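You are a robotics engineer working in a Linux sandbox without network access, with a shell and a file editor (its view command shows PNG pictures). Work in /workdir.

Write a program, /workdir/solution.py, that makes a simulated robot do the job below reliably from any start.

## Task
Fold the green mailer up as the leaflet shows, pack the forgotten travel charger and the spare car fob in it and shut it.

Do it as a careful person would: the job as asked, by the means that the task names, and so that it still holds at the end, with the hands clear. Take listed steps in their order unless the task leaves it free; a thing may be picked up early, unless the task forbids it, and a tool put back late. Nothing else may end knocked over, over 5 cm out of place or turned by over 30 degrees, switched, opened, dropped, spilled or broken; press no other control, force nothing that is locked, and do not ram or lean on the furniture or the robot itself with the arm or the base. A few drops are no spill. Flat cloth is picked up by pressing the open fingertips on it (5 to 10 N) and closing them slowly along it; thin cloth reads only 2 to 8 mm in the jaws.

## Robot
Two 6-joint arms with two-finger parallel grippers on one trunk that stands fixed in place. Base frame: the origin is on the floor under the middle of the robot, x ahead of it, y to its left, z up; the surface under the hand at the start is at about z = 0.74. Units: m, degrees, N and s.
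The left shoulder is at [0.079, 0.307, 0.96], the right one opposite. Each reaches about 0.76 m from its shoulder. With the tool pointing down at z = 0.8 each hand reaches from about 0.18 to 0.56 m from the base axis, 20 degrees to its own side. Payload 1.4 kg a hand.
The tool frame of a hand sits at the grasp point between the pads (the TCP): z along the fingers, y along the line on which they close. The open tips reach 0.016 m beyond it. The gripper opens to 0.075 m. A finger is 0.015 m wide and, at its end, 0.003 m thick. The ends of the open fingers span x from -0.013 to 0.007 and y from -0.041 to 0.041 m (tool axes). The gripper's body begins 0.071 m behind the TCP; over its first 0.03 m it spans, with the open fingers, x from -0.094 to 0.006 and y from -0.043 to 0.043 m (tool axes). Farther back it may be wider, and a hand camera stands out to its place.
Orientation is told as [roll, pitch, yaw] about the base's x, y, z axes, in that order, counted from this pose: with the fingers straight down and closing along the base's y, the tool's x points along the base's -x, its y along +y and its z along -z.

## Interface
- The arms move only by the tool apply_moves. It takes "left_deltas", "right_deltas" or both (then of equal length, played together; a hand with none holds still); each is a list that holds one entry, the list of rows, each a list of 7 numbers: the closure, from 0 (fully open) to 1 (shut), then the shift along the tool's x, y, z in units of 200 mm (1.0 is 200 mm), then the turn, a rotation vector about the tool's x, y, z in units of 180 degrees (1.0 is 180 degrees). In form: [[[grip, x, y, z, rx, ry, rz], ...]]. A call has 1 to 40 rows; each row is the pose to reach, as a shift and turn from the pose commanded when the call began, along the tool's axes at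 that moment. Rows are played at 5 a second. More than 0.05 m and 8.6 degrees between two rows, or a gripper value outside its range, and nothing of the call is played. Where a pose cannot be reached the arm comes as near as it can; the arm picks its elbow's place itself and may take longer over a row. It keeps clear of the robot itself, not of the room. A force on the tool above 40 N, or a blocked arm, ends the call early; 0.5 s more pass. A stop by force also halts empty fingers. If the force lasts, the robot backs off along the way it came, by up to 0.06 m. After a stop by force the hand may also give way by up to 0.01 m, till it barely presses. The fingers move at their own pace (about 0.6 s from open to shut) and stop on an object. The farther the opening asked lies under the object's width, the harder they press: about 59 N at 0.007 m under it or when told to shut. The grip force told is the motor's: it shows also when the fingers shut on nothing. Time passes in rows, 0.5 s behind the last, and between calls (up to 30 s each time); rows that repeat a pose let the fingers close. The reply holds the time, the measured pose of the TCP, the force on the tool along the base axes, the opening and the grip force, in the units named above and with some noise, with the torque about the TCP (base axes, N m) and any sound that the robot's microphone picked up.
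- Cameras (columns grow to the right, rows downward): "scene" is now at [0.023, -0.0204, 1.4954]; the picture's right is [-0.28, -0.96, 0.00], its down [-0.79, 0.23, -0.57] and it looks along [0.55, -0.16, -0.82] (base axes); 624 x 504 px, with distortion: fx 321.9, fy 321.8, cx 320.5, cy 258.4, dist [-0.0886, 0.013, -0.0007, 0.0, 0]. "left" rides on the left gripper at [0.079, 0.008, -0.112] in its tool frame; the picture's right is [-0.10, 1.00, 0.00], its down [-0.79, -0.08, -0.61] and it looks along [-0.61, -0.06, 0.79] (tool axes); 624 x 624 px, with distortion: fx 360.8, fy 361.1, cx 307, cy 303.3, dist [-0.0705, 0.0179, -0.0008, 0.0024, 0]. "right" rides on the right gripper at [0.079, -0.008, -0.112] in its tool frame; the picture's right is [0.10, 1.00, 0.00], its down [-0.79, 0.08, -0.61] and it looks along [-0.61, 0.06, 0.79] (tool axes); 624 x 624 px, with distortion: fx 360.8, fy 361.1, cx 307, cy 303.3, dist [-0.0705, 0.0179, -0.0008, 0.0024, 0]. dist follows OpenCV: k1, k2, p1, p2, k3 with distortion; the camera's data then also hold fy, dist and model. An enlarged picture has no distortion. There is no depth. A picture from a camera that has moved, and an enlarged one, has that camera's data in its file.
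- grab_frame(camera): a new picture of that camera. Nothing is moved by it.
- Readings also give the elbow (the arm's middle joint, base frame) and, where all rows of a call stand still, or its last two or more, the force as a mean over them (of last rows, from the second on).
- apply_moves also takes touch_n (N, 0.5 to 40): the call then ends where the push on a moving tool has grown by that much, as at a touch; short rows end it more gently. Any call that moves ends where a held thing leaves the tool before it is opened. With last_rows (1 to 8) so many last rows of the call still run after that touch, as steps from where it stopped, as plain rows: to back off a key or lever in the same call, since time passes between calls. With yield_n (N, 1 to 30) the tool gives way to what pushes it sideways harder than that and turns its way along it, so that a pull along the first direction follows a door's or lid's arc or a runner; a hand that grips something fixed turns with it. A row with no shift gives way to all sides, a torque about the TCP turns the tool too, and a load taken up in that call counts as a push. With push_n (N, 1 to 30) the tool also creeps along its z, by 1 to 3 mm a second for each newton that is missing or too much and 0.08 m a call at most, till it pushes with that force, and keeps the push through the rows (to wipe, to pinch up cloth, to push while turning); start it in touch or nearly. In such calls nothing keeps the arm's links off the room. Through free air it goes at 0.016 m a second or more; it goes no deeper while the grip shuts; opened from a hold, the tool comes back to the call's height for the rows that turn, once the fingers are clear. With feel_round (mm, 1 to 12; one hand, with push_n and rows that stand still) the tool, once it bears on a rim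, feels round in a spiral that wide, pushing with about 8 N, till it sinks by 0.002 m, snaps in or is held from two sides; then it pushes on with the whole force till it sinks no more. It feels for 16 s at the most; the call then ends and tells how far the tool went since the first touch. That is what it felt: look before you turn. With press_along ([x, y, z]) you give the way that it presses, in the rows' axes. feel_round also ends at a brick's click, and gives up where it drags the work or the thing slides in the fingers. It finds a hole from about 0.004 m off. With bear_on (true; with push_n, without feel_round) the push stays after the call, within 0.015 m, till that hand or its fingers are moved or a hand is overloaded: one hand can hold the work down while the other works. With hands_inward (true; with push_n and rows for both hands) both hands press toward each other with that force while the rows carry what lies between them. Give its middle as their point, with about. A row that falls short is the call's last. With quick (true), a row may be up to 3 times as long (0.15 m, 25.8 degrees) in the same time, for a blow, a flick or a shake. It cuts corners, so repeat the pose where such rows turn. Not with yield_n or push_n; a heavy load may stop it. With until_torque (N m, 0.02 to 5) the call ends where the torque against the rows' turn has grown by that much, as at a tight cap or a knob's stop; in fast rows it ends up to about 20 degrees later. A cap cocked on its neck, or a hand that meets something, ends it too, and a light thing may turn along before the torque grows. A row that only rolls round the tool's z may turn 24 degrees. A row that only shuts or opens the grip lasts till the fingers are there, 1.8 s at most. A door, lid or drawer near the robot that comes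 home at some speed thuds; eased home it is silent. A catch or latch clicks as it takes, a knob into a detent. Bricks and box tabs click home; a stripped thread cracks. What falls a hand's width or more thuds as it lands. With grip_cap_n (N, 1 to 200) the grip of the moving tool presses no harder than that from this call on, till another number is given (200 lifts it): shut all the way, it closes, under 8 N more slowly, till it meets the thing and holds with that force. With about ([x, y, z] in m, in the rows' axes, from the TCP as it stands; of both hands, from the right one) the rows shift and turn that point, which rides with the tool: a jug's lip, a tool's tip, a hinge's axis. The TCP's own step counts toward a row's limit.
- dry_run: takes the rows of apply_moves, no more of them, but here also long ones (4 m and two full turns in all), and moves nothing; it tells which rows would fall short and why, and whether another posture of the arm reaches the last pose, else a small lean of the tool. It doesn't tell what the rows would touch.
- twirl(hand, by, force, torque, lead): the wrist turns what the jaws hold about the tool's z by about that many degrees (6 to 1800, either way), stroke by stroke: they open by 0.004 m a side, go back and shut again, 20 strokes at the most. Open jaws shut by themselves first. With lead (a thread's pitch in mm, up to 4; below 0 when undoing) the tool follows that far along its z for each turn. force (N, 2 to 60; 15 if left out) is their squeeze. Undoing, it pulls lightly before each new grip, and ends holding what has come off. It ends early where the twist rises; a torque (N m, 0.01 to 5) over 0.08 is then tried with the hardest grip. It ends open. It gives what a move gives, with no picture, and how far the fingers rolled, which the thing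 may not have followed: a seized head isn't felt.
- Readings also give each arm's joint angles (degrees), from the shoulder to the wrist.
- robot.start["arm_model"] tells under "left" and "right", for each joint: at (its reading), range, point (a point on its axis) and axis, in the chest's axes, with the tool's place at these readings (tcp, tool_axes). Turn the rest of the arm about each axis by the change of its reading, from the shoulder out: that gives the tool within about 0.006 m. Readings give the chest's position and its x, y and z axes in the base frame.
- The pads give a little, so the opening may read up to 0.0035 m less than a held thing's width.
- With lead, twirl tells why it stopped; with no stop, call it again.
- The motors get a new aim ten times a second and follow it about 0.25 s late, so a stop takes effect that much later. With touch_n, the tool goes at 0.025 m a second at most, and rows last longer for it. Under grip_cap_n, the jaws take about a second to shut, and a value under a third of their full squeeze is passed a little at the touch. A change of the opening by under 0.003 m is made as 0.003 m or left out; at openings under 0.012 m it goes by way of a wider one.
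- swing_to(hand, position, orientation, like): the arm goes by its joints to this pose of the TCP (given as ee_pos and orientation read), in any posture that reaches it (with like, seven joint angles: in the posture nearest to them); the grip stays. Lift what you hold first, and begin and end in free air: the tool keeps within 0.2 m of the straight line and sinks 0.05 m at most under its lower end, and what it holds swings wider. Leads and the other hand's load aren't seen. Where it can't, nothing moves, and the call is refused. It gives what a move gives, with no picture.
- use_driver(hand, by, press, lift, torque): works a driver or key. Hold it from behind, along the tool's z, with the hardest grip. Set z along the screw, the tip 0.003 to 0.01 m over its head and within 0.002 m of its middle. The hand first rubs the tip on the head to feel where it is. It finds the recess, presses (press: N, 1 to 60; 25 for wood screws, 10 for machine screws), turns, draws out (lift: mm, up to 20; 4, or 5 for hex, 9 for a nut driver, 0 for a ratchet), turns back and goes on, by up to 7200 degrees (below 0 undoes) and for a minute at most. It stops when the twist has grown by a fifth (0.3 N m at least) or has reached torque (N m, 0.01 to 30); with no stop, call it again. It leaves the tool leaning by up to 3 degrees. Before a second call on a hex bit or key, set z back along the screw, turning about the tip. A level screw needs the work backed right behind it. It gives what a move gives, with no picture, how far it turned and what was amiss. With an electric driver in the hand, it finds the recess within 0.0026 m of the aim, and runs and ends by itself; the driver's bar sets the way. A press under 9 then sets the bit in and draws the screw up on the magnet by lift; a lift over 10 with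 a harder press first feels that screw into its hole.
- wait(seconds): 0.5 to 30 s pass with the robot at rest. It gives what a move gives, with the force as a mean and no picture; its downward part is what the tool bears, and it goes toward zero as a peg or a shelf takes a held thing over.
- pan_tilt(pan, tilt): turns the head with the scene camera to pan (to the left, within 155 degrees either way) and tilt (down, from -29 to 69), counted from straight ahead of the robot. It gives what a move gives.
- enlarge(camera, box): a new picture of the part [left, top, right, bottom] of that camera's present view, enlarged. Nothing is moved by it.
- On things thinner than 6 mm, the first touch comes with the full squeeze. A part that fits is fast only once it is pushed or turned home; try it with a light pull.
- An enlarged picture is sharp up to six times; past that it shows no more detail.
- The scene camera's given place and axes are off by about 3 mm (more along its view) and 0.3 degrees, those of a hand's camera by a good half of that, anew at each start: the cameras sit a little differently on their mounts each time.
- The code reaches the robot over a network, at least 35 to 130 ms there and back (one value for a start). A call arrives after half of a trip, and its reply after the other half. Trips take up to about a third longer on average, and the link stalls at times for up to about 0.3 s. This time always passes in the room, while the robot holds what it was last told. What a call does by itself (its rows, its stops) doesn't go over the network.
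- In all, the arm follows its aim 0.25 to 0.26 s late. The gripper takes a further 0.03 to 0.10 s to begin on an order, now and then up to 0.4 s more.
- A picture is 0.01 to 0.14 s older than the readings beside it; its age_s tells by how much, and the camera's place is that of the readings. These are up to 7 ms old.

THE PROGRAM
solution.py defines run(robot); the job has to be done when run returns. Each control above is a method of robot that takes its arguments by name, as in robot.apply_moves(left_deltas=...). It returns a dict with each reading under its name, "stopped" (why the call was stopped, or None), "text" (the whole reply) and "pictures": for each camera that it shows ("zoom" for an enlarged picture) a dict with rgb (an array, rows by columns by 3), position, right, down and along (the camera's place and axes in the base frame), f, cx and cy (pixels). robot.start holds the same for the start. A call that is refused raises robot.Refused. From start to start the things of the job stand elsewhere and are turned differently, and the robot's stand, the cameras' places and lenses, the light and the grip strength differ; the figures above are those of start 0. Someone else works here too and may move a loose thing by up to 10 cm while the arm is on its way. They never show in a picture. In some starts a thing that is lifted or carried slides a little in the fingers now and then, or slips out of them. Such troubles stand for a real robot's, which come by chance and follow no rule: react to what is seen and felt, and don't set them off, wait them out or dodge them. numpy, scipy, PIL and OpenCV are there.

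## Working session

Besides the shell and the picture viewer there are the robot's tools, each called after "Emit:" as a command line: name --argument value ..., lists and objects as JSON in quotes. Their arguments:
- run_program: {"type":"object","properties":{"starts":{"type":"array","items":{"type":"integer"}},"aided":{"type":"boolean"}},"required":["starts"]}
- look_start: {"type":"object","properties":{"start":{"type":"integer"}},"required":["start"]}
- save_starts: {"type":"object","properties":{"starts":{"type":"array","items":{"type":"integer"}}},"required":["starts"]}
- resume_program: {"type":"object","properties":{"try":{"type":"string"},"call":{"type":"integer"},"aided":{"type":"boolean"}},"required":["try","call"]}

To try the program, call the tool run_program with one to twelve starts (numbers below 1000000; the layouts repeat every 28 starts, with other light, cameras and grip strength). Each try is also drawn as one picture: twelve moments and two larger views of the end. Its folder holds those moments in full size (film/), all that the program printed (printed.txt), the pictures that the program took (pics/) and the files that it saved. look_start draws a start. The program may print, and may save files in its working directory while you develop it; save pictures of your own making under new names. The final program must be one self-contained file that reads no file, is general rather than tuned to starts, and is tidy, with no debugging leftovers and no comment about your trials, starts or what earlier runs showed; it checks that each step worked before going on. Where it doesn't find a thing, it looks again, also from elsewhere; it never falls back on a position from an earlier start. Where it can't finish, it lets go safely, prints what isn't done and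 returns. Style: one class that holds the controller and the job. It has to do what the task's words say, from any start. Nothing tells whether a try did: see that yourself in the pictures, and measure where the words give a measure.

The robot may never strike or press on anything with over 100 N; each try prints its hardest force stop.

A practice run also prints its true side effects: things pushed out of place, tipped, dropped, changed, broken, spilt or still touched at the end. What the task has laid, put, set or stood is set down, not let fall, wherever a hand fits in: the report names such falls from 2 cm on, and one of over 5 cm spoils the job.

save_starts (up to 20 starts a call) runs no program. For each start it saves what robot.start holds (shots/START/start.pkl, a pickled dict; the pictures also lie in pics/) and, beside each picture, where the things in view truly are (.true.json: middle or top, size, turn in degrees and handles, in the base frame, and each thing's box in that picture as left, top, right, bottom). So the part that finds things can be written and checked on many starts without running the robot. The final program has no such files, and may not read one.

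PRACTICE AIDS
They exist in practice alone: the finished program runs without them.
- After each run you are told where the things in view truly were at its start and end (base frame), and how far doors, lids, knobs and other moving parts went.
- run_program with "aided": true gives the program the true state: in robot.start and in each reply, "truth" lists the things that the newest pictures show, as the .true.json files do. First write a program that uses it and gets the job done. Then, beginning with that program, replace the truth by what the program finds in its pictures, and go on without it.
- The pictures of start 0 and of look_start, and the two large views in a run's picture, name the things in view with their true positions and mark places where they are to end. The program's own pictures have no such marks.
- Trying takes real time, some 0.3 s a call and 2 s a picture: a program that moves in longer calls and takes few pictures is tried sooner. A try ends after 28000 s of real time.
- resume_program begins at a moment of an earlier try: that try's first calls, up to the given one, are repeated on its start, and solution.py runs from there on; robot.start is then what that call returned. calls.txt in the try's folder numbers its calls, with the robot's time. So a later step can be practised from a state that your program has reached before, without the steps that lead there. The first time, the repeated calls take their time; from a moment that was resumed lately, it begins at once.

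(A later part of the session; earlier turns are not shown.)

```bash
cd /workdir; cp tmp/fallback_083.py solution.py; cat src/e_fold.py
```

```text
    # ------------------------------------------------------------------ the flat mailer

    def drag(self):
        """One stroke of two pressing fingertips that takes the flat mailer toward its goal."""
        mailer, turn = self.mailer, wrap(self.goal["yaw"] - self.mailer["yaw"])
        forward_reach = max(np.vstack(self.outlines(dict(mailer, x=0, yaw=yaw)))[:, 0].max()
                            for yaw in mailer["yaw"] + np.linspace(0, np.clip(turn, -45, 45), 5))
        start = vec(mailer["x"], mailer["y"], 0) + 12 * heading(mailer["yaw"] + 90)
        end = vec(min(self.goal["x"], self.back_limit - 15 - forward_reach), self.goal["y"], 0)
        shift = end + 12 * heading(self.goal["yaw"] + 90) - start
        slack = 25 / max(np.linalg.norm(shift) + 1.8 * abs(turn), 10)  # the fingers travel a little in vain
        stroke_turn, stroke_shift = (1.45 + slack) * turn, (1.05 + slack) * shift
        gain = min(1, 62 / (abs(stroke_turn) + 1e-6), 120 / (np.linalg.norm(stroke_shift) + 1e-6))
        frames = [dict(zip("xy", start + share * gain * stroke_shift), yaw=(share - 0.5) * gain * stroke_turn - 90)
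                  for share in np.linspace(0, 1, 5)]
        strokes = {}
        for hand in HANDS:
            points = [self.placed(hand, Way(vec(104, 0, CARD), np.eye(3)), frame).at for frame in frames]
            for tilt, toward in ((20, 0), *((tilt, bearing(SHOULDER - points[2])) for tilt in (20, 33, 46))):
                strokes[hand] = [Way(point, tool(-90, 0, tilt, toward), force=3.5 * unit(point - last) - 7 * UP)
                                 for point, last in zip(points, points[:1] + points)]
                if min(self.plan(hand, way)[1] for way in strokes[hand] + [shifted(strokes[hand][0], 0, 0, 50)]) > 6:
                    break
        self.move({hand: [shifted(stroke[0], 0, 0, 50)] for hand, stroke in strokes.items()}, 230, AHEAD)
        self.move({hand: [shifted(stroke[0], 0, 0, 9), *stroke, stroke[-1]._replace(force=-3.5 * UP),
                          shifted(stroke[-1], 0, 0, 20)] for hand, stroke in strokes.items()}, 65, AHEAD)
        self.move({hand: [shifted(stroke[-1], 80, 0, 80)] for hand, stroke in strokes.items()}, 230, AHEAD)
        self.mailer = dict(mailer, x=mailer["x"] + gain * shift[0], y=mailer["y"] + gain * shift[1],
                           yaw=mailer["yaw"] + 0.8 * gain * turn)
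        self.relocate()

    def pry(self, hand, edge, roll):
        """Kinks up a flat flap that ends at u = edge: one finger pins the card behind the crease, the
        other grips the edge, and the hand rolls."""
        def edge_finger(u, z, force=(0, 0, 0), tilt=10):
            return Way(vec(u, 0, z), tool(-90, 0, tilt), OPEN, (0, -OPEN / 2, TIP), force)

        def pinning_finger(tilt, gap, width, force):
            return Way(vec(edge - 76.5, 0, CARD), tool(-90, 0, tilt), gap, (0, width / 2 + 1.5, TIP), force)

        landing = edge_finger(edge + 8, 0, -2 * UP)
        self.move({hand: [edge_finger(edge + 8, 30)]}, 230)
        self.move({hand: [edge_finger(edge + 8, 6), landing]}, 60)
        self.feel_table(hand, landing)
        self.move({hand: [edge_finger(edge + 8, 0, -0.8 * UP), edge_finger(edge - 1, 0, -0.8 * UP - U)]}, 50)
        edge = self.where(hand, landing.point).at[0]
        press = -27 * UP - 1.2 * U
        self.move({hand: [edge_finger(edge, 0, -1.5 * UP - 1.2 * U, 4.2), pinning_finger(4.2, OPEN, OPEN, press)]}, 80)
        self.move({hand: [pinning_finger(4.2, 0, OPEN, press)]}, squeeze=LIGHT_GRIP)
        gripped = width = self.width(hand)
        if gripped > 55:
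            edge += 74 - gripped
            self.move({hand: [pinning_finger(-roll * 74 / gripped, 0, gripped - 2, -27 * UP)]}, 60, squeeze=LIGHT_GRIP)
            width = self.width(hand)
        tilt = -13 if gripped > 55 else 4
        self.move({hand: [pinning_finger(tilt - 1, 0, width, -27 * UP), pinning_finger(tilt, OPEN, width, -13 * UP),
                          shifted(pinning_finger(tilt, OPEN, OPEN, 0), 4, 0, 20)]}, 60, squeeze=LIGHT_GRIP)
        self.stand_by(hand, camera=-90)

    def wedge(self, hand, flap, edge, v=0):
        """Slides the shut fingers under a kinked-up flap that ends at u = edge."""
        rise = np.clip(self.mailer[flap] / 2 - 2, 2, 4.5)
        landing = Way(vec(edge + 14, v, 2.5), tool(-90, 0, 55), force=-1.5 * UP)
        self.move({hand: [shifted(landing, 0, 0, 45)]}, 230)
        self.move({hand: [shifted(landing, 0, 0, 7.5), landing]}, 60)
        self.feel_table(hand, landing)
        self.move({hand: [shifted(landing, 0, 0, rise), shifted(landing, -29, 0, rise)]}, 45)

    def pin_base(self, hand, way, force):
        self.move({hand: [shifted(way, 0, 0, 40)]}, 200)
        self.move({hand: [shifted(way, 0, 0, 9), way, way._replace(force=-force * UP)]}, 80)

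    @staticmethod
    def behind_wall(angles, distance, tilt, force=0.0, v=0):
        """Shut fingers that push on a wall of the mailer that lies sideways, or on the lid beyond it."""
        at, inward = along_chain(U, HALF_DEPTH, (WALL, LID), angles, distance)
        return Way(at + v * V, tool(-90, 0, tilt), force=force * inward)

    def overbend_wall(self, hand, tilts, distance, v=0):
        """Pushes a wall far past upright and keeps it there, so that it springs back to about upright."""
        def pushes(angles, effort):
            return [self.behind_wall([angle], distance, np.interp(angle, list(tilts), list(tilts.values())),
                                     effort * np.interp(angle, (15, 50, 70, 147), (0.3, 1.5, 2.5, 5.7)), v)
                    for angle in angles]

        self.move({hand: pushes(tilts, 1)}, 80)
        self.wait(9)
        self.move({hand: pushes((125, 100, 75, 55), 0)}, 100)

    def raise_back_wall(self):
        """Lifts the lid till the fingers fit behind the back wall, and folds that."""
        hand, holder = self.lid_hand, OTHER[self.lid_hand]
        pin = Way(vec(30, 0, CARD), tool(-90, 0, 53))

        def free(u, z, tilt, lean=0):
            return Way(vec(u, 0, z), tool(-90, lean, tilt))

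        self.pin_base(holder, pin, 15)
        if self.mailer["back"] < 28:
            self.wedge(hand, "tuck", HALF_DEPTH + WALL + LID + TUCK)
            self.move({hand: [self.behind_wall((3, 3, 14), 222, 62, 0.3), self.behind_wall((10, 9, 15), 212, 72, 0.4),
                              free(222, 74, 80, 8), free(190, 78, 80, 4)]}, 100)
            self.move({hand: [self.behind_wall((40, 20), 156, 78, 0.6), self.behind_wall((60, 25), 162, 74, 0.8),
                              self.behind_wall((80, 30), 168, 70, 1)]}, 120)
            approach = [self.behind_wall((55, 20), 160, 72), self.behind_wall((32, 6), 150, 78)]
        else:
            approach = [free(310, 60, 70)]
        self.move({hand: approach + [free(150, 50, 77), free(108, 19, 71)]}, 120)
        self.overbend_wall(hand, {35: 72, 50: 74, 70: 70, 90: 60, 110: 54, 125: 49, 147: 45}, 52)
        self.move({hand: [free(170, 60, 65), free(240, 90, 55)],
                   holder: [shifted(pin, 0, 0, 27), shifted(pin, 30, 0, 60)]}, 200)
        self.stand_by(camera=-90)

    @staticmethod
    def over_lid():
        """The way by which the hand on the lid's side gets over the standing lid to the base."""
        return [Way(vec(200, -20, 210), tool(-90, 20, 25)), Way(vec(170, -30, 268), tool(-90, 35, 10)),
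                Way(vec(10, -30, 268), tool(-90, 35)), Way(vec(10, -20, 150), tool(-90, 40))]

    def raise_front_wall(self):
        hand, holder = OTHER[self.lid_hand], self.lid_hand
        pin = Way(vec(15, -10, 7), tool(-90, 35))
        self.move({holder: self.over_lid()}, 230)
        self.pin_base(holder, pin, 11)
        self.wedge(hand, "front", HALF_DEPTH + WALL, -16)
        self.overbend_wall(hand, {15: 58, 30: 62, 50: 62, 70: 60, 90: 56, 110: 54, 125: 52, 147: 50}, 54, -16)
        self.move({hand: [Way(vec(160, -20, 80), tool(-90, 0, 45))], holder: [shifted(pin, -5, 0, 35)]}, 150)
        self.move({holder: self.over_lid()[::-1]}, 230)
        self.stand_by(camera=-90)

    def turn_round(self):
        """Takes the mailer by its front wall and turns it to face the robot."""
        self.release()
        if abs(wrap(self.mailer["yaw"] + 90)) > 45:
            self.move({self.lid_hand: self.over_lid()[:3]}, 230)
        self.hold(self.lid_hand, "front wall")

    # ------------------------------------------------------------------ holding the mailer

    def holds_card(self, hand):
        """Whether the jaws have shut on card. They are given more time if they are still wide."""
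        if self.width(hand) > 11:
            self.wait(1)
        return 0.8 < self.width(hand) < 14

    def pinch(self, hand, way, frame=None):
        self.move({hand: [way._replace(gap=0)] * 4}, frame=frame)
        if not self.holds_card(hand):
            raise RuntimeError(f"the {hand} hand missed its hold on the mailer")
        return way._replace(gap=0)

    def held_slope(self):
        """The slope at which the front or back wall is held. Till a side stands, they lean out a little, so that
        their ears swing clear of the side walls."""
        return 88 if any(self.mailer[f"{hand} outer"] > 80 for hand in HANDS) else 86

    def pinch_front_wall(self, hand):
        def at(slope):
            return turned(FRONT_WALL, spin(U, 90 - slope), (0, -HALF_DEPTH, CARD / 2))._replace(gap=52)

        found = at(self.mailer["front"])._replace(axes=FRONT_WALL.axes)
        self.move({hand: [shifted(found, 0, 0, 110), found]}, 150, self.mailer)
        return self.pinch(hand, at(self.held_slope()), self.mailer)

    def pinch_lid(self, hand):
        """Pinches the lid's top corner and stands the back wall up by it."""
        found = on_lid(LID_CORNER, self.mailer["back"], self.mailer["lid"])._replace(axes=LID_CORNER.axes, gap=66)
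        upright = on_lid(LID_CORNER, self.held_slope(), 1)._replace(gap=66)
        self.move({hand: [shifted(backed(upright, 85), 50, -20, 0), backed(found, 80), found, upright]})
        return self.pinch(hand, upright)

    def draw_to_goal(self, hand, way):
        """Slides the mailer to its goal by a part that the hand pinches."""
        frames = [self.toward_goal(share) for share in np.linspace(0, 1, 7)]
        self.move({hand: [self.placed(hand, shifted(way, 0, 0, 1), frame) for frame in frames]}, 75, AHEAD)
        self.mailer = frames[-1]

    def hold(self, hand, part):
        """Has a hand pinch a part of the mailer and press it onto the table, at its goal if it has strayed."""
        if self.held and self.held[:2] == (hand, part):
            return
        self.release()
        if part == "lid" and not self.near_goal(25, 8):
            self.hold("left" if self.mailer["y"] > 0 else "right", "front wall")
            self.release()
        way = self.pinch_lid(hand) if part == "lid" else self.pinch_front_wall(hand)
        if part != "lid" and not self.near_goal(8, 3):
            self.draw_to_goal(hand, way)
        self.move({hand: [way._replace(force=-6 * UP)] * 2}, 70)
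        self.held = Hold(hand, part, self.where(hand)._replace(force=-6 * UP), self.site())
        self.look()

    def let_go(self, hand, part, squeeze=FULL_GRIP):
        """Takes the load off a hand that pinches the mailer, opens it and draws it back."""
        here = self.where(hand)._replace(gap=0)
        opened = here._replace(gap=50 if part == "lid" else 34)
        clear = backed(opened, 90) if part == "lid" else shifted(opened, 0, 0, 75)
        self.move({hand: [here, here, opened, opened, opened, clear]}, squeeze=squeeze)
        self.stand_by(hand)

    def release(self):
        if self.held:
            held, self.held = self.held, None
            self.let_go(held.hand, held.part)
            self.look()

    # ------------------------------------------------------------------ ears and side walls

    def overbend_flap(self, hand, hinge, facing, reach, top, effort):
        """Pushes an upright flap round its crease to the angle `top` and keeps it there. `facing` is 1
        for a flap at the back and -1 for one at the front."""
        def push(angle, force=0.0, distance=0.0):
            outward = heading(facing * (90 - angle))
            at = hinge + (reach + angle / 14) * heading(-facing * angle) + (5.5 + distance) * outward
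            axes = tool(-90, 0.4 * max(angle - 70, 0), 60) if facing > 0 else tool(0, 47)
            return Way(at, axes, force=-force * outward)

        ready = push(0, distance=14)
        approach = ((75, 0, 35), (30, 0, 8)) if facing > 0 else ((60, 0, 75), (10, 0, 60))
        path = [Way(vec(270, -15, 175), tool(-90, 10))] * (facing > 0)
        self.move({hand: path + [shifted(ready, *offset) for offset in approach] + [ready]}, 210)
        self.move({hand: [push(angle, effort + angle / 70) for angle in (0, 30, 60, 90, 115, top)]}, 90)
        self.wait(5)
        self.move({hand: [push(115), push(90), push(65), shifted(push(65), 70, 0, 35)]}, 160)
        self.stand_by(hand, camera=-90 if facing > 0 else 0)

    def fold_ear(self, hand, wall, extra):
        self.hold(OTHER[hand], "lid" if wall == "back" else "front wall")
        facing = 1 if wall == "back" else -1
        hinge = vec(93, facing * (HALF_DEPTH + 22 / np.tan(np.radians(self.mailer[wall]))), 22)
        self.overbend_flap(hand, hinge, facing, 30, 146 + 4 * facing + extra, 0)

    @staticmethod
    def behind_side(angles, tilt, lean, gap, force, clear=0.0):
        """The inner finger pushing near the end of the side's inner wall, the other one outside."""
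        at, inward = along_chain(U, HALF_WIDTH, (WALL, RIM), angles, WALL + RIM + 51)
        axes = tool(-90, lean, tilt)
        thickness = 3 if inward @ axes[:, 1] > 0 else 0
        return Way(at + 0.55 * lean * V - clear * inward, axes, gap, (5 if lean else 0, gap / 2 + thickness, TIP),
                   force * inward)

    def get_under_side(self, hand):
        """Has the holding hand tip the box a little, so that the fingers can slide under a flat side."""
        holder, _, held, frame = self.held
        under = Way(vec(218, 0, 10), tool(-90, 0, 55))
        self.move({holder: [turned(shifted(held, 0, 0, 0), spin(V, 4.5), HALF_WIDTH * U)]}, 80, frame)
        self.move({hand: [shifted(under, 37, 0, 30)]}, 200)
        self.move({hand: [shifted(under, 34, 0, 1), under]}, 80)
        self.move({holder: [held]}, 80, frame)

    @staticmethod
    def outside_wall(angle, tilt, lean, force=0.0, gap=OPEN, clear=0.0):
        """The outer finger pushing on a side's outer wall."""
        at, inward = along_chain(U, HALF_WIDTH, (), (angle,), 52)
        return Way(at + 0.55 * lean * V - clear * inward, tool(-90, lean, tilt), gap, (5, -gap / 2, TIP),
                   force * inward)

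    def stand_side_up(self, hand, outer):
        """Stands up a side that has sprung open with its inner wall already bent in. The outer finger does that,
        so that the inner wall keeps clear of the ears."""
        pushes = ((max(outer, 70), 48, 34, 1.2), (91, 34, 44, 2), (91, 14, 47, 2, 58))
        path = [self.outside_wall(*push) for push in pushes] + [self.behind_side((90, 57, 55), 8, 47, 55, 1.3)]
        self.move({hand: path}, 70, glide=True)

    def roll_side(self, hand):
        """Stands a side up, rolls its inner wall over the ears and presses it home."""
        def come_to(way):
            self.move({hand: [shifted(backed(way, 70), 15, 0, 25), backed(way, 70), way]})

        holder = OTHER[hand]
        self.hold(holder, "lid")
        names = [f"{hand} {part}" for part in SIDE_PARTS]
        doubled = {f"{hand} {part}": angle for part, angle in DOUBLED.items()}
        found = vec(*map(self.mailer.get, names))
        stages = [stage for stage in ROLL if sum(stage[-1][0]) > found.sum() + 10] or ROLL[-1:]
        if found[0] < 14:
            self.get_under_side(hand)
        elif found[0] > 80:
            come_to(shifted(ASTRIDE_SIDE, 0, 0, 5)._replace(gap=50))
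            stages = []
        elif found[1] + found[2] > 78:
            come_to(self.outside_wall(found[0], 62, 20, clear=10))
            self.stand_side_up(hand, found[0])
            stages = ROLL[-1:]
        else:
            come_to(self.behind_side(found, *stages[0][0][1:-1], 0, 10))
        for stage in stages:
            path = [self.behind_side(np.maximum(angles, found), *manner) for angles, *manner in stage]
            self.mailer.update(zip(names, np.maximum(found, sprung_back(stage[-1][0]))))
            self.move({hand: path}, np.interp(sum(stage[0][0]), (30, 180), (100, 60)), glide=True)
            if np.linalg.norm(self.where(hand, path[-1].point).at - path[-1].at) > 18:
                raise RuntimeError("the side wall jams")
        stand_up = spin(U, 89.5 - self.mailer["back"])
        self.move({holder: [turned(self.held.way, stand_up, (0, HALF_DEPTH, 0))]}, 60, self.held.frame)
        self.press_rim(hand)
        self.mailer.update(doubled, front=88, back=88)
        self.let_go(hand, "double wall", LIGHT_GRIP)
        self.look({names[0]: (0, 92)})
        if self.mailer[names[0]] < 84:
            raise RuntimeError("the tabs do not hold the side wall")
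        self.mailer.update(doubled)
        self.fixed.update(doubled)
        self.rolled.add(hand)

    def press_rim(self, hand):
        """Squeezes the double wall shut and leans on its rim with the palm, once more after both tabs have
        clicked. As they may go home unheard, it does so five times at most."""
        self.clicks = 0
        for force in (19, 23, 24, 24, 24):
            clicked = self.clicks >= 2
            self.move({hand: [ASTRIDE_SIDE] * 2})
            if not self.holds_card(hand) or self.width(hand) < 2 * CARD:
                raise RuntimeError("the jaws have not shut on a double wall")
            palm = Way(self.where(hand, PALM).at * (1, 1, 0) + 70 * UP, tool(-90, 48), 0, PALM)
            self.move({hand: [palm._replace(force=-share * force * UP) for share in (0, 0, 0.4, 1, 1, 1)]}, 60,
                      squeeze=5, partly=True)
            if clicked:
                return
            self.move({hand: [palm, shifted(palm, 0, 0, 10)._replace(gap=20)]}, 80, squeeze=5)

    # ------------------------------------------------------------------ the lid

    def bend_wing(self, hand, extra):
        self.hold(OTHER[hand], "lid")
        self.overbend_flap(hand, vec(84.8, HALF_DEPTH, 134), 1, 35, 153 + extra, 1.3)

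    def kink_tuck(self, hand):
        """Pinches the tuck flap and rolls it forward, as far as the wings allow."""
        flap = Way(vec(55, HALF_DEPTH, 202), tool(0, 65))

        def at(angle, gap=0, force=(0, 0, 0)):
            return on_lid(flap, 90, -angle / 30, angle)._replace(gap=gap, force=force)

        self.release()
        start = on_lid(flap, self.mailer["back"], self.mailer["lid"], self.mailer["tuck"])._replace(gap=50)
        self.move({hand: [backed(start, 100), start]}, 180)
        self.pinch(hand, start)
        self.move({hand: [at(angle, 0, V - 6 * UP) for angle in (15, 40, 60, 84)]}, 100)
        self.wait(5)
        if not self.holds_card(hand):
            raise RuntimeError("the tuck flap has slipped out of the fingers")
        self.move({hand: [at(62), at(45), at(45, 30), at(45, 30), backed(at(45, 30), 70)]}, 120)
        self.mailer["tuck"] = 46.0
        self.stand_by(hand)

    @staticmethod
    def on_tuck(lid, tuck, distance, force=0.0, clear=0.0):
        """A fingertip that pushes on the tuck flap's face at a distance from its crease."""
        at, inward = along_chain(V, HALF_DEPTH, (WALL, LID), (90, lid, tuck), WALL + LID + distance)
        axes = tool(0, 40, np.interp(lid + tuck, (70, 160), (0, 30)), -90)
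        return Way(at - (4.5 + clear) * inward, axes, force=force * inward)

    @staticmethod
    def on_tuck_edge(lid, tuck, force=0.0, clear=0.0):
        """The fingers' slanted ridge that pushes the tuck flap's free edge toward the lid's hinge."""
        at = along_chain(V, HALF_DEPTH, (WALL, LID), (90, lid, tuck), WALL + LID + TUCK)[0]
        axes = tool(-90, np.interp(tuck, (47, 65, 90, 120), (14, 16, 23, 32)))
        radius = at - (0, HALF_DEPTH, WALL + CARD / 2)
        push = 100 * np.cross(U, radius) / (radius @ radius) - force * unit(radius)
        return Way(at - clear * axes @ unit(vec(-1, 0, 1)), axes, 0, (-16.3, 0, TIP - 11.3), push * (force > 0))

    @staticmethod
    def backstop(force=0.0, clear=0.0, height=0.0):
        """A fingertip behind the back wall that keeps the box from sliding."""
        return Way(vec(-10, 63.5 + clear, 48 + height), tool(0, 53, 14, 90), force=-force * V)

    def set_backstop(self, hand):
        self.move({hand: [BEHIND_BOX, self.backstop(0, 31, 20), self.backstop(0, 11), self.backstop()]}, 200)

    def clear_backstop(self, hand):
        self.move({hand: [self.backstop(0, 20), self.backstop(0, 31, 40), BEHIND_BOX]}, 200)
        self.stand_by()

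    def train_lid(self, hand):
        """Swings the lid down once, so that it stays half shut with the wings inside."""
        def pushes(first, last):
            return [self.on_tuck(lid, tuck + lid / 14, 24, lid / 40) for lid in np.linspace(first, last, 4)]

        stop, start, tuck = OTHER[hand], self.mailer["lid"], self.mailer["tuck"]
        ready = self.on_tuck(start, tuck, 24, clear=15)
        self.move({hand: [shifted(ready, 110, 0, 40), shifted(ready, 0, 0, 25), ready]}, 200)
        self.move({hand: pushes(start, 50)}, 80)
        self.set_backstop(stop)
        self.move({hand: pushes(50, 71), stop: [self.backstop(force) for force in (0, 0.3, 0.6, 1)]}, 80)
        self.wait(4)
        clear = self.on_tuck(37, tuck, 24, clear=35)
        self.move({hand: [self.on_tuck(55, tuck + 2, 24), self.on_tuck(37, tuck, 24), clear,
                          shifted(clear, 140, 0, 10)], stop: [self.backstop()]}, 150)
        self.mailer["lid"] = 38.0
        self.clear_backstop(stop)

    def curl_tuck(self, hand):
        """Bends the tuck flap further by its edge, so that a push on its face no longer slips."""
        stop, lid, tuck = OTHER[hand], self.mailer["lid"], self.mailer["tuck"]
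        ready = self.on_tuck_edge(lid, tuck, clear=14)
        self.move({hand: [shifted(ready, 150, 0, 40), shifted(ready, 0, 0, 30), ready]}, 200)
        self.set_backstop(stop)
        self.move({hand: [self.on_tuck_edge(lid, tuck + 2, 0.5), self.on_tuck_edge(lid, max(tuck + 5, 65), 1.8),
                          self.on_tuck_edge(lid - 2, 90, 2.5), self.on_tuck_edge(lid - 4, 122, 3.2)],
                   stop: [self.backstop(force) for force in (0, 0.5, 1, 1.8)]}, 60)
        self.wait(5)
        clear = self.on_tuck_edge(lid, 66, clear=20)
        self.move({hand: [self.on_tuck_edge(lid - 2, 90, 1), self.on_tuck_edge(lid, 66), clear,
                          shifted(clear, 0, 0, 25), shifted(clear, 150, 0, 40)], stop: [self.backstop()]}, 100)
        self.clear_backstop(stop)

    @staticmethod
    def astride_tuck(lid, tuck, distance, force=0.0, gap=OPEN, down=0.0, clear=0.0):
        """The near finger's pad that pushes on the tuck flap's face, with the far finger over the lid."""
        at, inward = along_chain(V, HALF_DEPTH, (WALL, LID), (90, lid, tuck), WALL + LID + distance)
        axes = tool(0, 42, np.interp(lid + tuck, (125, 160, 180), (11, 14, 31)), -90)
        return Way(at - clear * inward, axes, gap, (5, gap / 2, TIP), force * inward - down * UP)

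    def tuck_in(self, hand):
        """Pushes the tuck flap in high over the front wall, and then the lid down till the flap stays inside.
        The finger slides toward the crease at first, and at last lets the flap out against the wall while the
        lid is still held. The arm gives way, so each stage's lag is made up for."""
        stop, start = OTHER[hand], (self.mailer["lid"], self.mailer["tuck"], 51)
        ready = self.astride_tuck(*start, clear=35)
        self.move({hand: [shifted(ready, 150, 0, 20), ready, self.astride_tuck(*start, clear=8)]}, 200)
        self.set_backstop(stop)
        lag = np.zeros(3)
        for stage in ((*start, 0.5), *TUCK_PUSHES):
            way = self.astride_tuck(*stage)
            self.move({hand: [way._replace(at=way.at + lag)], stop: [self.backstop(0.9 * stage[3])]}, 55, glide=True)
            slid = max(self.where(stop).at[1] - self.backstop().at[1], 0) * V
            miss = (way.at + slid - self.where(hand, way.point).at) * (V + UP)
            lag = np.clip(lag + 0.8 * miss, -11, 11)
        eased = shifted(self.astride_tuck(72, 92, 29, gap=55), *slid)
        clear = shifted(eased, 0, -14, 6)._replace(gap=OPEN, point=(5, OPEN / 2, TIP))
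        path = [eased._replace(force=0.5 * V - 1.5 * UP), clear, shifted(clear, 0, 0, 65), shifted(clear, 150, 0, 80)]
        self.move({hand: path, stop: [self.backstop(0, slid[1])]}, 100, glide=True)
        self.clear_backstop(stop)

    def draw_nearer(self):
        """Pushes a box that has been shoved away or askew back, with a fingertip of each hand behind it."""
        def behind(clear=0.0, height=0.0):
            return shifted(self.backstop(0, clear, height), 65, 0, 0)

        beside = BEHIND_BOX._replace(at=vec(160, 75, 100))
        goal = dict(self.goal, x=min(self.goal["x"], self.mailer["x"] - 10), y=self.mailer["y"])
        self.move(dict.fromkeys(HANDS, [beside, behind(22, 15), behind(8)]), 200)
        self.move(dict.fromkeys(HANDS, [behind()] * 2), 60, goal)
        self.mailer.update(goal)
        self.move(dict.fromkeys(HANDS, [behind(20), behind(25, 25), beside]), 200)
        self.stand_by()

    def press_lid(self, hand):
        def on_top(lid, force=0.0, clear=0.0):
            at, inward = along_chain(V, HALF_DEPTH, (WALL,), (90, lid), WALL + 88)
            return Way(at - (3.5 + clear) * inward, tool(0, 38), force=force * inward)

        lid = self.mailer["lid"]
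        self.move({hand: [shifted(on_top(lid, clear=40), 110, 0, 10), on_top(lid, clear=25)]}, 200)
        self.move({hand: [on_top(lid), on_top(max(lid, 78), 3), on_top(90, 5), on_top(91, 8)]}, 60)
        self.wait(7)
        self.move({hand: [on_top(90), on_top(90, clear=70)]}, 150)
        self.stand_by(hand)
        self.lid_pressed = True

    def work_on_lid(self, hand):
        """Does the next thing that the lid needs on its way down."""
        self.lid_pressed = False
        if self.mailer["lid"] < 30:
            return self.train_lid(hand)
        if self.mailer["x"] > 436 or (self.mailer["x"] > 375 and self.apart(self.goal)[1] > 11):
            return self.draw_nearer()
        if self.mailer["lid"] < 76:
            self.look_from_side(OTHER[hand])
        lid, tuck = self.mailer["lid"], self.mailer["tuck"]
        if lid > 73 or (lid > 57 and tuck > 96):
            return self.press_lid(hand)
        return self.curl_tuck(hand) if tuck < 59 else self.tuck_in(hand)
```

```bash
cd /workdir; cat src/f_job.py; ls runs | tail -20; cat dev/l.sh; cat mkdev.sh; cat tmp/p1.py
```

```text
    # ------------------------------------------------------------------ the job

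    def steps(self):
        """The job's steps, each as: what it is, the action (given the number of tries so far), the creases
        that it moves with the ranges to search for them, and the test of its result."""
        def at_least(name, angle):
            return lambda: self.mailer[name] > angle

        first, second = self.lid_hand, OTHER[self.lid_hand]
        yield Step("learn where the hands truly are", lambda _: self.calibrate(FIRST_SIGHTS))
        for name in ITEMS:
            yield Step(f"clear the {name} out of the way", lambda _, name=name: self.make_handy(name), tries=6)
        yield Step("turn the flat mailer sideways", lambda _: self.drag(), {}, lambda: self.near_goal(12, 4.5), 10)
        yield Step("learn where the hands are over it", lambda _: self.calibrate(SECOND_SIGHTS))
        yield Step("kink the front wall", lambda tries: self.pry(second, 116, 23 + 2 * tries),
                   {"front": (0, 30)}, at_least("front", 6.5), 5)
        yield Step("kink the tuck flap", lambda tries: self.pry(first, 296, 25 + 2 * tries),
                   {"tuck": (0, 30)}, at_least("tuck", 6.5), 5)
        yield Step("raise the back wall", lambda _: self.raise_back_wall(), {"back": (0, 100)}, at_least("back", 66))
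        yield Step("raise the front wall", lambda _: self.raise_front_wall(),
                   {"front": (0, 100)}, at_least("front", 74))
        self.goal = dict(AHEAD, x=397)
        yield Step("turn the mailer to the front", lambda _: self.turn_round(), {"back": (55, 95)},
                   lambda: self.near_goal(25, 8))
        for hand, wall in ((second, "front"), (first, "front"), (first, "back"), (second, "back")):
            ear = f"{hand} {wall} ear"
            yield Step(f"fold in the {ear}", lambda tries, hand=hand, wall=wall: self.fold_ear(hand, wall, 6 * tries),
                       {ear: (0, 130)}, at_least(ear, 82))
        self.goal = dict(AHEAD, x=388)
        for hand in (second, first):
            yield Step(f"roll in the {hand} side", lambda _, hand=hand: self.roll_side(hand),
                       {f"{hand} outer": (0, 92), f"{hand} rim": (0, 70), f"{hand} inner": (0, 70)}, tries=5)
        for name in ITEMS:
            yield Step(f"pack the {name}", lambda _, name=name: self.pack(name), tries=5)
        for hand in HANDS:
            yield Step(f"bend the {hand} wing", lambda tries, hand=hand: self.bend_wing(hand, 5 * tries),
                       {f"{hand} wing": (0, 130)}, at_least(f"{hand} wing", 87))
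        yield Step("bend the tuck flap", lambda _: self.kink_tuck("left"))
        self.fixed.update(("front", "back", "left wing", "right wing"))
        self.mailer.update(front=89.0, back=90.0)
        yield Step("shut the lid", lambda _: self.work_on_lid("left"), {"lid": (0, 94), "tuck": (30, 110)},
                   lambda: self.lid_pressed and self.mailer["lid"] > 88, 12)

    def attempt(self, step):
        """Does a step till it is seen to have worked, or as often as it may be tried."""
        for tries in range(step.tries):
            try:
                step.action(tries)
                self.look(step.ranges)
                acted = True
            except RuntimeError as trouble:
                print(f"{step.what}: {trouble}")
                self.withdraw()
                self.look(step.ranges)
                acted = False
            if step.test() if step.test else acted:
                return
        raise RuntimeError("it did not work in several tries")

    def run(self):
        doing = "find the mailer"
        try:
            self.survey()
            for step in self.steps():
                doing = step.what
                self.attempt(step)
            self.rest()
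            print("The mailer is folded, packed and shut.")
        except RuntimeError as trouble:
            print(f"Not done: {doing} and all after it ({trouble}).")
            self.withdraw()


def run(robot):
    MailerJob(robot).run()
082_start5057
083_start6048
083_start6050
083_start6052
083_start6054
083_start6056
083_start6063
083_start6065
083_start6066
083_start6067
083_start6068
083_start6069
083_start6070
084_start6048
084_start6052
085_start6052
086_start6052
087_start6052
088_start6052
089_start6052
#!/bin/sh
# l.sh RUN_START FROM [TO] : log lines between step headers
r=${1%_*}; s=${1#*_}; awk -v a="=== $2" -v b="=== ${3:-ZZZ}" 'index($0,a){p=1} index($0,b){p=0} p' /workdir/runs/${r}_start$s/log.txt | grep -v '^  File\|^    \|^Traceback\|END {' | cut -c1-${W:-170}
#!/bin/sh
cd /workdir; ./build.sh && (cat job.py dev/wrap.py $2; echo "OPTIONS=dict($1)") > solution.py; python3 -c "import solution"
import glob,re
rows=[]
for f in sorted(glob.glob('runs/0[5-9]*/log.txt')):
    if int(f[5:8])<56: continue
    L=open(f).read().split('\n'); sec=None; cur=None; cal={}
    for i,l in enumerate(L):
        m=re.search(r'cal (left|right) \[([^\]]*)\]',l)
        if m: cal[m[1][0]]=[float(x) for x in m[2].split()]
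        if '===' in l: sec='F' if 'kink the front' in l else 'T' if 'kink the tuck' in l else None; n=0
        if sec and 'table dz' in l:
            blk=[]
            for x in L[i+1:i+10]:
                blk.append(x)
                if 'LOOK' in x: break
            mv=[x for x in blk if re.search(r' [lr]\[',x)]
            if len(mv)<3: continue
            h=re.search(r' ([lr])\[',mv[0])[1]
            g=lambda x:(re.search(r' e(\[[^\]]*\])',x)[1],re.search(r' F(\[[^\]]*\])',x)[1],(re.search(r' w([\d.]+)',x) or [0,'-'])[1])
            res=re.findall(r' %s(-?\d+)'%sec,' '.join(x.split('|')[-1] for x in mv))
            n+=1
            print(f[5:8],f.split('start')[1].split('/')[0].ljust(4),sec,h,n,'dz',l.split('dz')[1],'edge',g(mv[0])[0],'pin',*g(mv[1])[:2],'grip',g(mv[2])[0],'w',g(mv[2])[2],'roll w',g(mv[3])[2] if len(mv)>3 else '',res,'STOP' if any('passed its limit' in x for x in blk) else '', 'sx%.0f'%cal[h][6] if h in cal else '')
```

```bash
cd /workdir; grep -rhi "out of reach\|commanded pose" runs/*/printed.txt runs/*/log.txt 2>/dev/null | sed 's/[0-9.]\+/N/g' | cut -c1-330 | sort | uniq -c | sort -rn | head -20; cat dev/wrap.py | head -120; sed -n 186,200p runs/083_start6052/calls.txt
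```

```text
     25 [N tN]   !! stopped in row N (left hand): the held thing left the tool; the commanded pose is now the measured one
     22 RuntimeError: a pose on the way is out of reach
     22     raise RuntimeError("a pose on the way is out of reach")
     17 while drawing back, a move was cut short: a pose was out of reach
     14 pack the charger: a pose on the way is out of reach
     11 shut the lid: a pose on the way is out of reach
     10 shut the lid: a move was cut short: stopped in row N (left hand): the held thing left the tool; the commanded pose is now the measured one
     10 RuntimeError: a move was cut short: stopped in row N (left hand): the held thing left the tool; the commanded pose is now the measured one
      8 [N tN]   !! right hand out of reach, approached as far as the arm can: row N (row N: joint N at its end (N is at the shoulder); short by N m and N degrees)
      7 [N tN]   !! left hand out of reach, approached as far as the arm can: row N (row N: the arm would meet the robot's body; short by N m and N degrees)
      6 [N tN]   !! right hand out of reach, approached as far as the arm can: row N (row N: the arm would meet the robot's body; short by N m and N degrees)
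      6 RuntimeError: a move was cut short: a pose was out of reach
      5 kink the front wall: a move was cut short: stopped in row N (left hand): the force on the tool passed its limit at N N (the readings are from after the stop); the commanded pose is now the measured one
      5 [N tN]   !! stopped in row N (right hand): the held thing left the tool; the commanded pose is now the measured one
      5 [N tN]   !! stopped in row N (right hand): the force on the tool passed its limit at N N (the readings are from after the stop); the commanded pose is now the measured one
      5 RuntimeError: a move was cut short: stopped in row N (right hand): the force on the tool passed its limit at N N (the readings are from after the stop); the commanded pose is now the measured one
      4 clear the fob out of the way: a move was cut short: stopped in row N (right hand): the held thing left the tool; the commanded pose is now the measured one
      4 [N tN]   !! left hand out of reach, approached as far as the arm can: row N (row N: joint N at its end (N is at the shoulder); short by N m and N degrees)
      4 RuntimeError: a move was cut short: stopped in row N (right hand): the held thing left the tool; the commanded pose is now the measured one
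      3 roll in the right side: a move was cut short: stopped in row N (right hand): the force on the tool passed its limit at N N (the readings are from after the stop); the commanded pose is now the measured one


# ---------------- dev wrapper
import pickle,time,glob,traceback
np.set_printoptions(precision=1,suppress=True,linewidth=220)
TN={'front wall':'front','back wall':'back','lid':'lid','tuck flap':'tuck'}
for _h in HANDS: TN.update({f'{_h} front ear':f'{_h} front ear',f'{_h} back ear':f'{_h} back ear',f'{_h} lid wing':f'{_h} wing',f'{_h} outer wall':f'{_h} outer',f'{_h} wall top':f'{_h} rim',f'{_h} inner wall':f'{_h} inner'})
def short(n): return ''.join(w[0] for w in n.split()).upper()
class Done(BaseException): pass
class Dev(MailerJob):
    def __init__(s,robot,resume=None,until=None):
        s.f=open('log.txt','w',buffering=1); s.n=0; s.t0=time.time(); s.truth={}; s.items={}; s.meta=[]; s.until=until; s.skip=None; s.shown={}
        if resume:
            ds=[pickle.load(open(f,'rb')) for r in resume.split() for f in glob.glob(f'/workdir/runs/{r}*/state_*.pkl')]
            key=lambda d:abs(d['reading']['t']-robot.start['t'])+sum(100*np.abs(np.subtract(d['reading'][h+'_ee_pos'],robot.start[h+'_ee_pos'])).sum() for h in HANDS)
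            d=min(ds,key=key); print('resume mismatch %.2f'%key(d),file=s.f); s.skip=d.pop('what'); s.__dict__.update(d); s.robot=robot; s.rolled=d.get('rolled',set()); s.failed_grips={h:[] for h in HANDS}; s.held=s.held and Hold(*s.held[:2],Way(*s.held[2]),s.held[3])
        else: MailerJob.__init__(s,robot)
        s.note(robot.start)
    def say(s,*a): print(f"[{s.n} t{s.reading['t']:.0f}]",*a,file=s.f)
    def note(s,r):
        for t in r.get('truth') or []:
            if t['name']=='green mailer': s.truth.update(x=1000*t['centre'][0],y=1000*t['centre'][1],yaw=t['yaw'],tilt=t['tilt'])
            elif t['name'][13:] in TN: s.truth[TN[t['name'][13:]]]=t['now']
            elif t['name'].split()[-1] in ITEMS: s.items[t['name'].split()[-1]]=vec(1000*t['centre'][0],1000*t['centre'][1],t['yaw'],1000*t['centre'][2]-740)
    def call(s,name,**kw):
        s.n+=1; r=MailerJob.call(s,name,**kw); s.note(r)
        for x in r.get('text','').split('\n'):
            if any(w in x for w in('of reach','short','heard','stopped')): s.say('  !!',x[:200])
        return r
    def changes(s):
        o=''
        for k,v in s.truth.items():
            if abs(v-s.shown.get(k,0))>=1.5: o+=f' {short(k) if k in CREASES else k}{v:.0f}'; s.shown[k]=v
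        for k,v in s.items.items():
            if np.abs(wrap(v-s.shown.get(k,v))).max()>=2: o+=f' {k}{np.round(v).astype(int).tolist()}'; s.shown[k]=v
            s.shown.setdefault(k,v)
        return o
    def move(s,paths,speed=180,frame=None,**k):
        try: MailerJob.move(s,paths,speed,frame,**k)
        finally:
            o=''
            for h,p in paths.items():
                w=s.where(h,p[-1].point,frame); i=lambda v:str(np.round(v).astype(int).tolist()).replace(' ','')
                o+=f" {h[0]}{i(p[-1].at)} e{i(w.at-p[-1].at)} F{i(s.reading[h+'_ft_force'])}"+(f' w{s.width(h):.1f}' if abs(s.width(h)-p[-1].gap)>1.5 else '')
            s.say(o,'|',s.changes())
    def report(s,tag):
        m,t=s.mailer,s.truth
        o=' '.join(f"{k}{m[k]:.0f}({wrap(m[k]-t.get(k,m[k])):+.1f})" for k in('x','y','yaw'))
        s.say(tag,o,' '.join(f"{short(k)}{m[k]:.0f}({m[k]-t.get(k,m[k]):+.0f})" for k in CREASES if k not in s.fixed and (abs(m[k])>3 or abs(t.get(k,0))>3)))
    def look(s,ranges=None):
        before=dict(s.mailer); t=time.process_time()
        try: MailerJob.look(s,ranges)
        finally: s.meta.append(dict(n=s.n,before=before,ranges=ranges,fixed=set(s.fixed),truth=dict(s.truth),after=dict(s.mailer),wood=dict(s.wood))); s.report(f'LOOK({time.process_time()-t:.1f}s)')
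    def relocate(s): MailerJob.relocate(s); s.report('RELOCATE')
    def read_table(s,v): MailerJob.read_table(s,v); s.say('table',s.front_edge,s.back_limit)
    def fit_item(s,v,n,*a):
        f,q=MailerJob.fit_item(s,v,n,*a); p=vec(*f.values()); d=p-s.items.get(n,np.r_[p,0])[:3]; d[2]=(d[2]+90)%180-90; s.say('item',n,p,'err',d,f'{q:.2f}'); return f,q
    def sight_blank(s,h):
        k=len(s.sightings[h]); MailerJob.sight_blank(s,h)
        if len(s.sightings[h])==k: s.say('no sighting',h)
    def fit_errors(s,h):
        m=MailerJob.fit_errors(s,h); s.last_fit=getattr(s,'last_fit',{}); s.last_fit[h]=(s.errors[h].copy(),m); return m
    def calibrate(s,p):
        try: MailerJob.calibrate(s,p)
        finally:
            for h,(e,m) in getattr(s,'last_fit',{}).items(): s.say('cal',h,e,'misfit',m)
    def feel_table(s,h,w):
        z=s.errors[h][8]; MailerJob.feel_table(s,h,w); s.say('  table dz %.1f'%(s.errors[h][8]-z))
    def look_from_side(s,h): MailerJob.look_from_side(s,h); s.report('SIDE')
    def is_gone(s,*a): r=MailerJob.is_gone(s,*a); s.say('gone?',r); return r
    def is_packed(s,n): r=MailerJob.is_packed(s,n); s.say('packed?',n,r,s.items.get(n)); return r
    def survey(s):
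        if not s.skip: MailerJob.survey(s)
    def withdraw(s): s.say('WITHDRAW'); traceback.print_exc(limit=-3,file=s.f) if __import__('sys').exc_info()[0] else 0; MailerJob.withdraw(s)
    def attempt(s,step):
        if s.skip and step.what!=s.skip: return
        s.skip=None
        d=dict({k:v for k,v in s.__dict__.items() if k not in('robot','f','t0','meta','until','skip','failed_grips')},what=step.what)
        if s.held: d['held']=(*s.held[:2],tuple(s.held.way),s.held.frame)
        try: pickle.dump(d,open(f'state_{s.n}.pkl','wb'))
        except Exception as e: s.say('no state',e)
        s.say(f'=== {step.what} (wall {time.time()-s.t0:.0f})')
        if s.until and step.what.startswith(s.until): raise Done
        MailerJob.attempt(s,step)
def run(robot):
    j=Dev(robot,**OPTIONS)
    try: j.run()
    except Done: pass
    except Exception: traceback.print_exc(file=j.f); print('DEV CRASH')
    finally: pickle.dump(j.meta,open('meta.pkl','wb')); j.say('END',j.truth,j.items,'wall %.0f'%(time.time()-j.t0))
186 152.6 s dry_run
187 153.7 s apply_moves
188 153.8 s dry_run
189 155.7 s apply_moves
190 155.8 s dry_run
191 161.4 s apply_moves
192 161.4 s dry_run
193 163.7 s apply_moves
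194 164.3 s dry_run
195 167.1 s apply_moves
196 167.2 s dry_run
197 168.7 s apply_moves
198 168.8 s enlarge
199 169.4 s dry_run
200 170.8 s apply_moves
```

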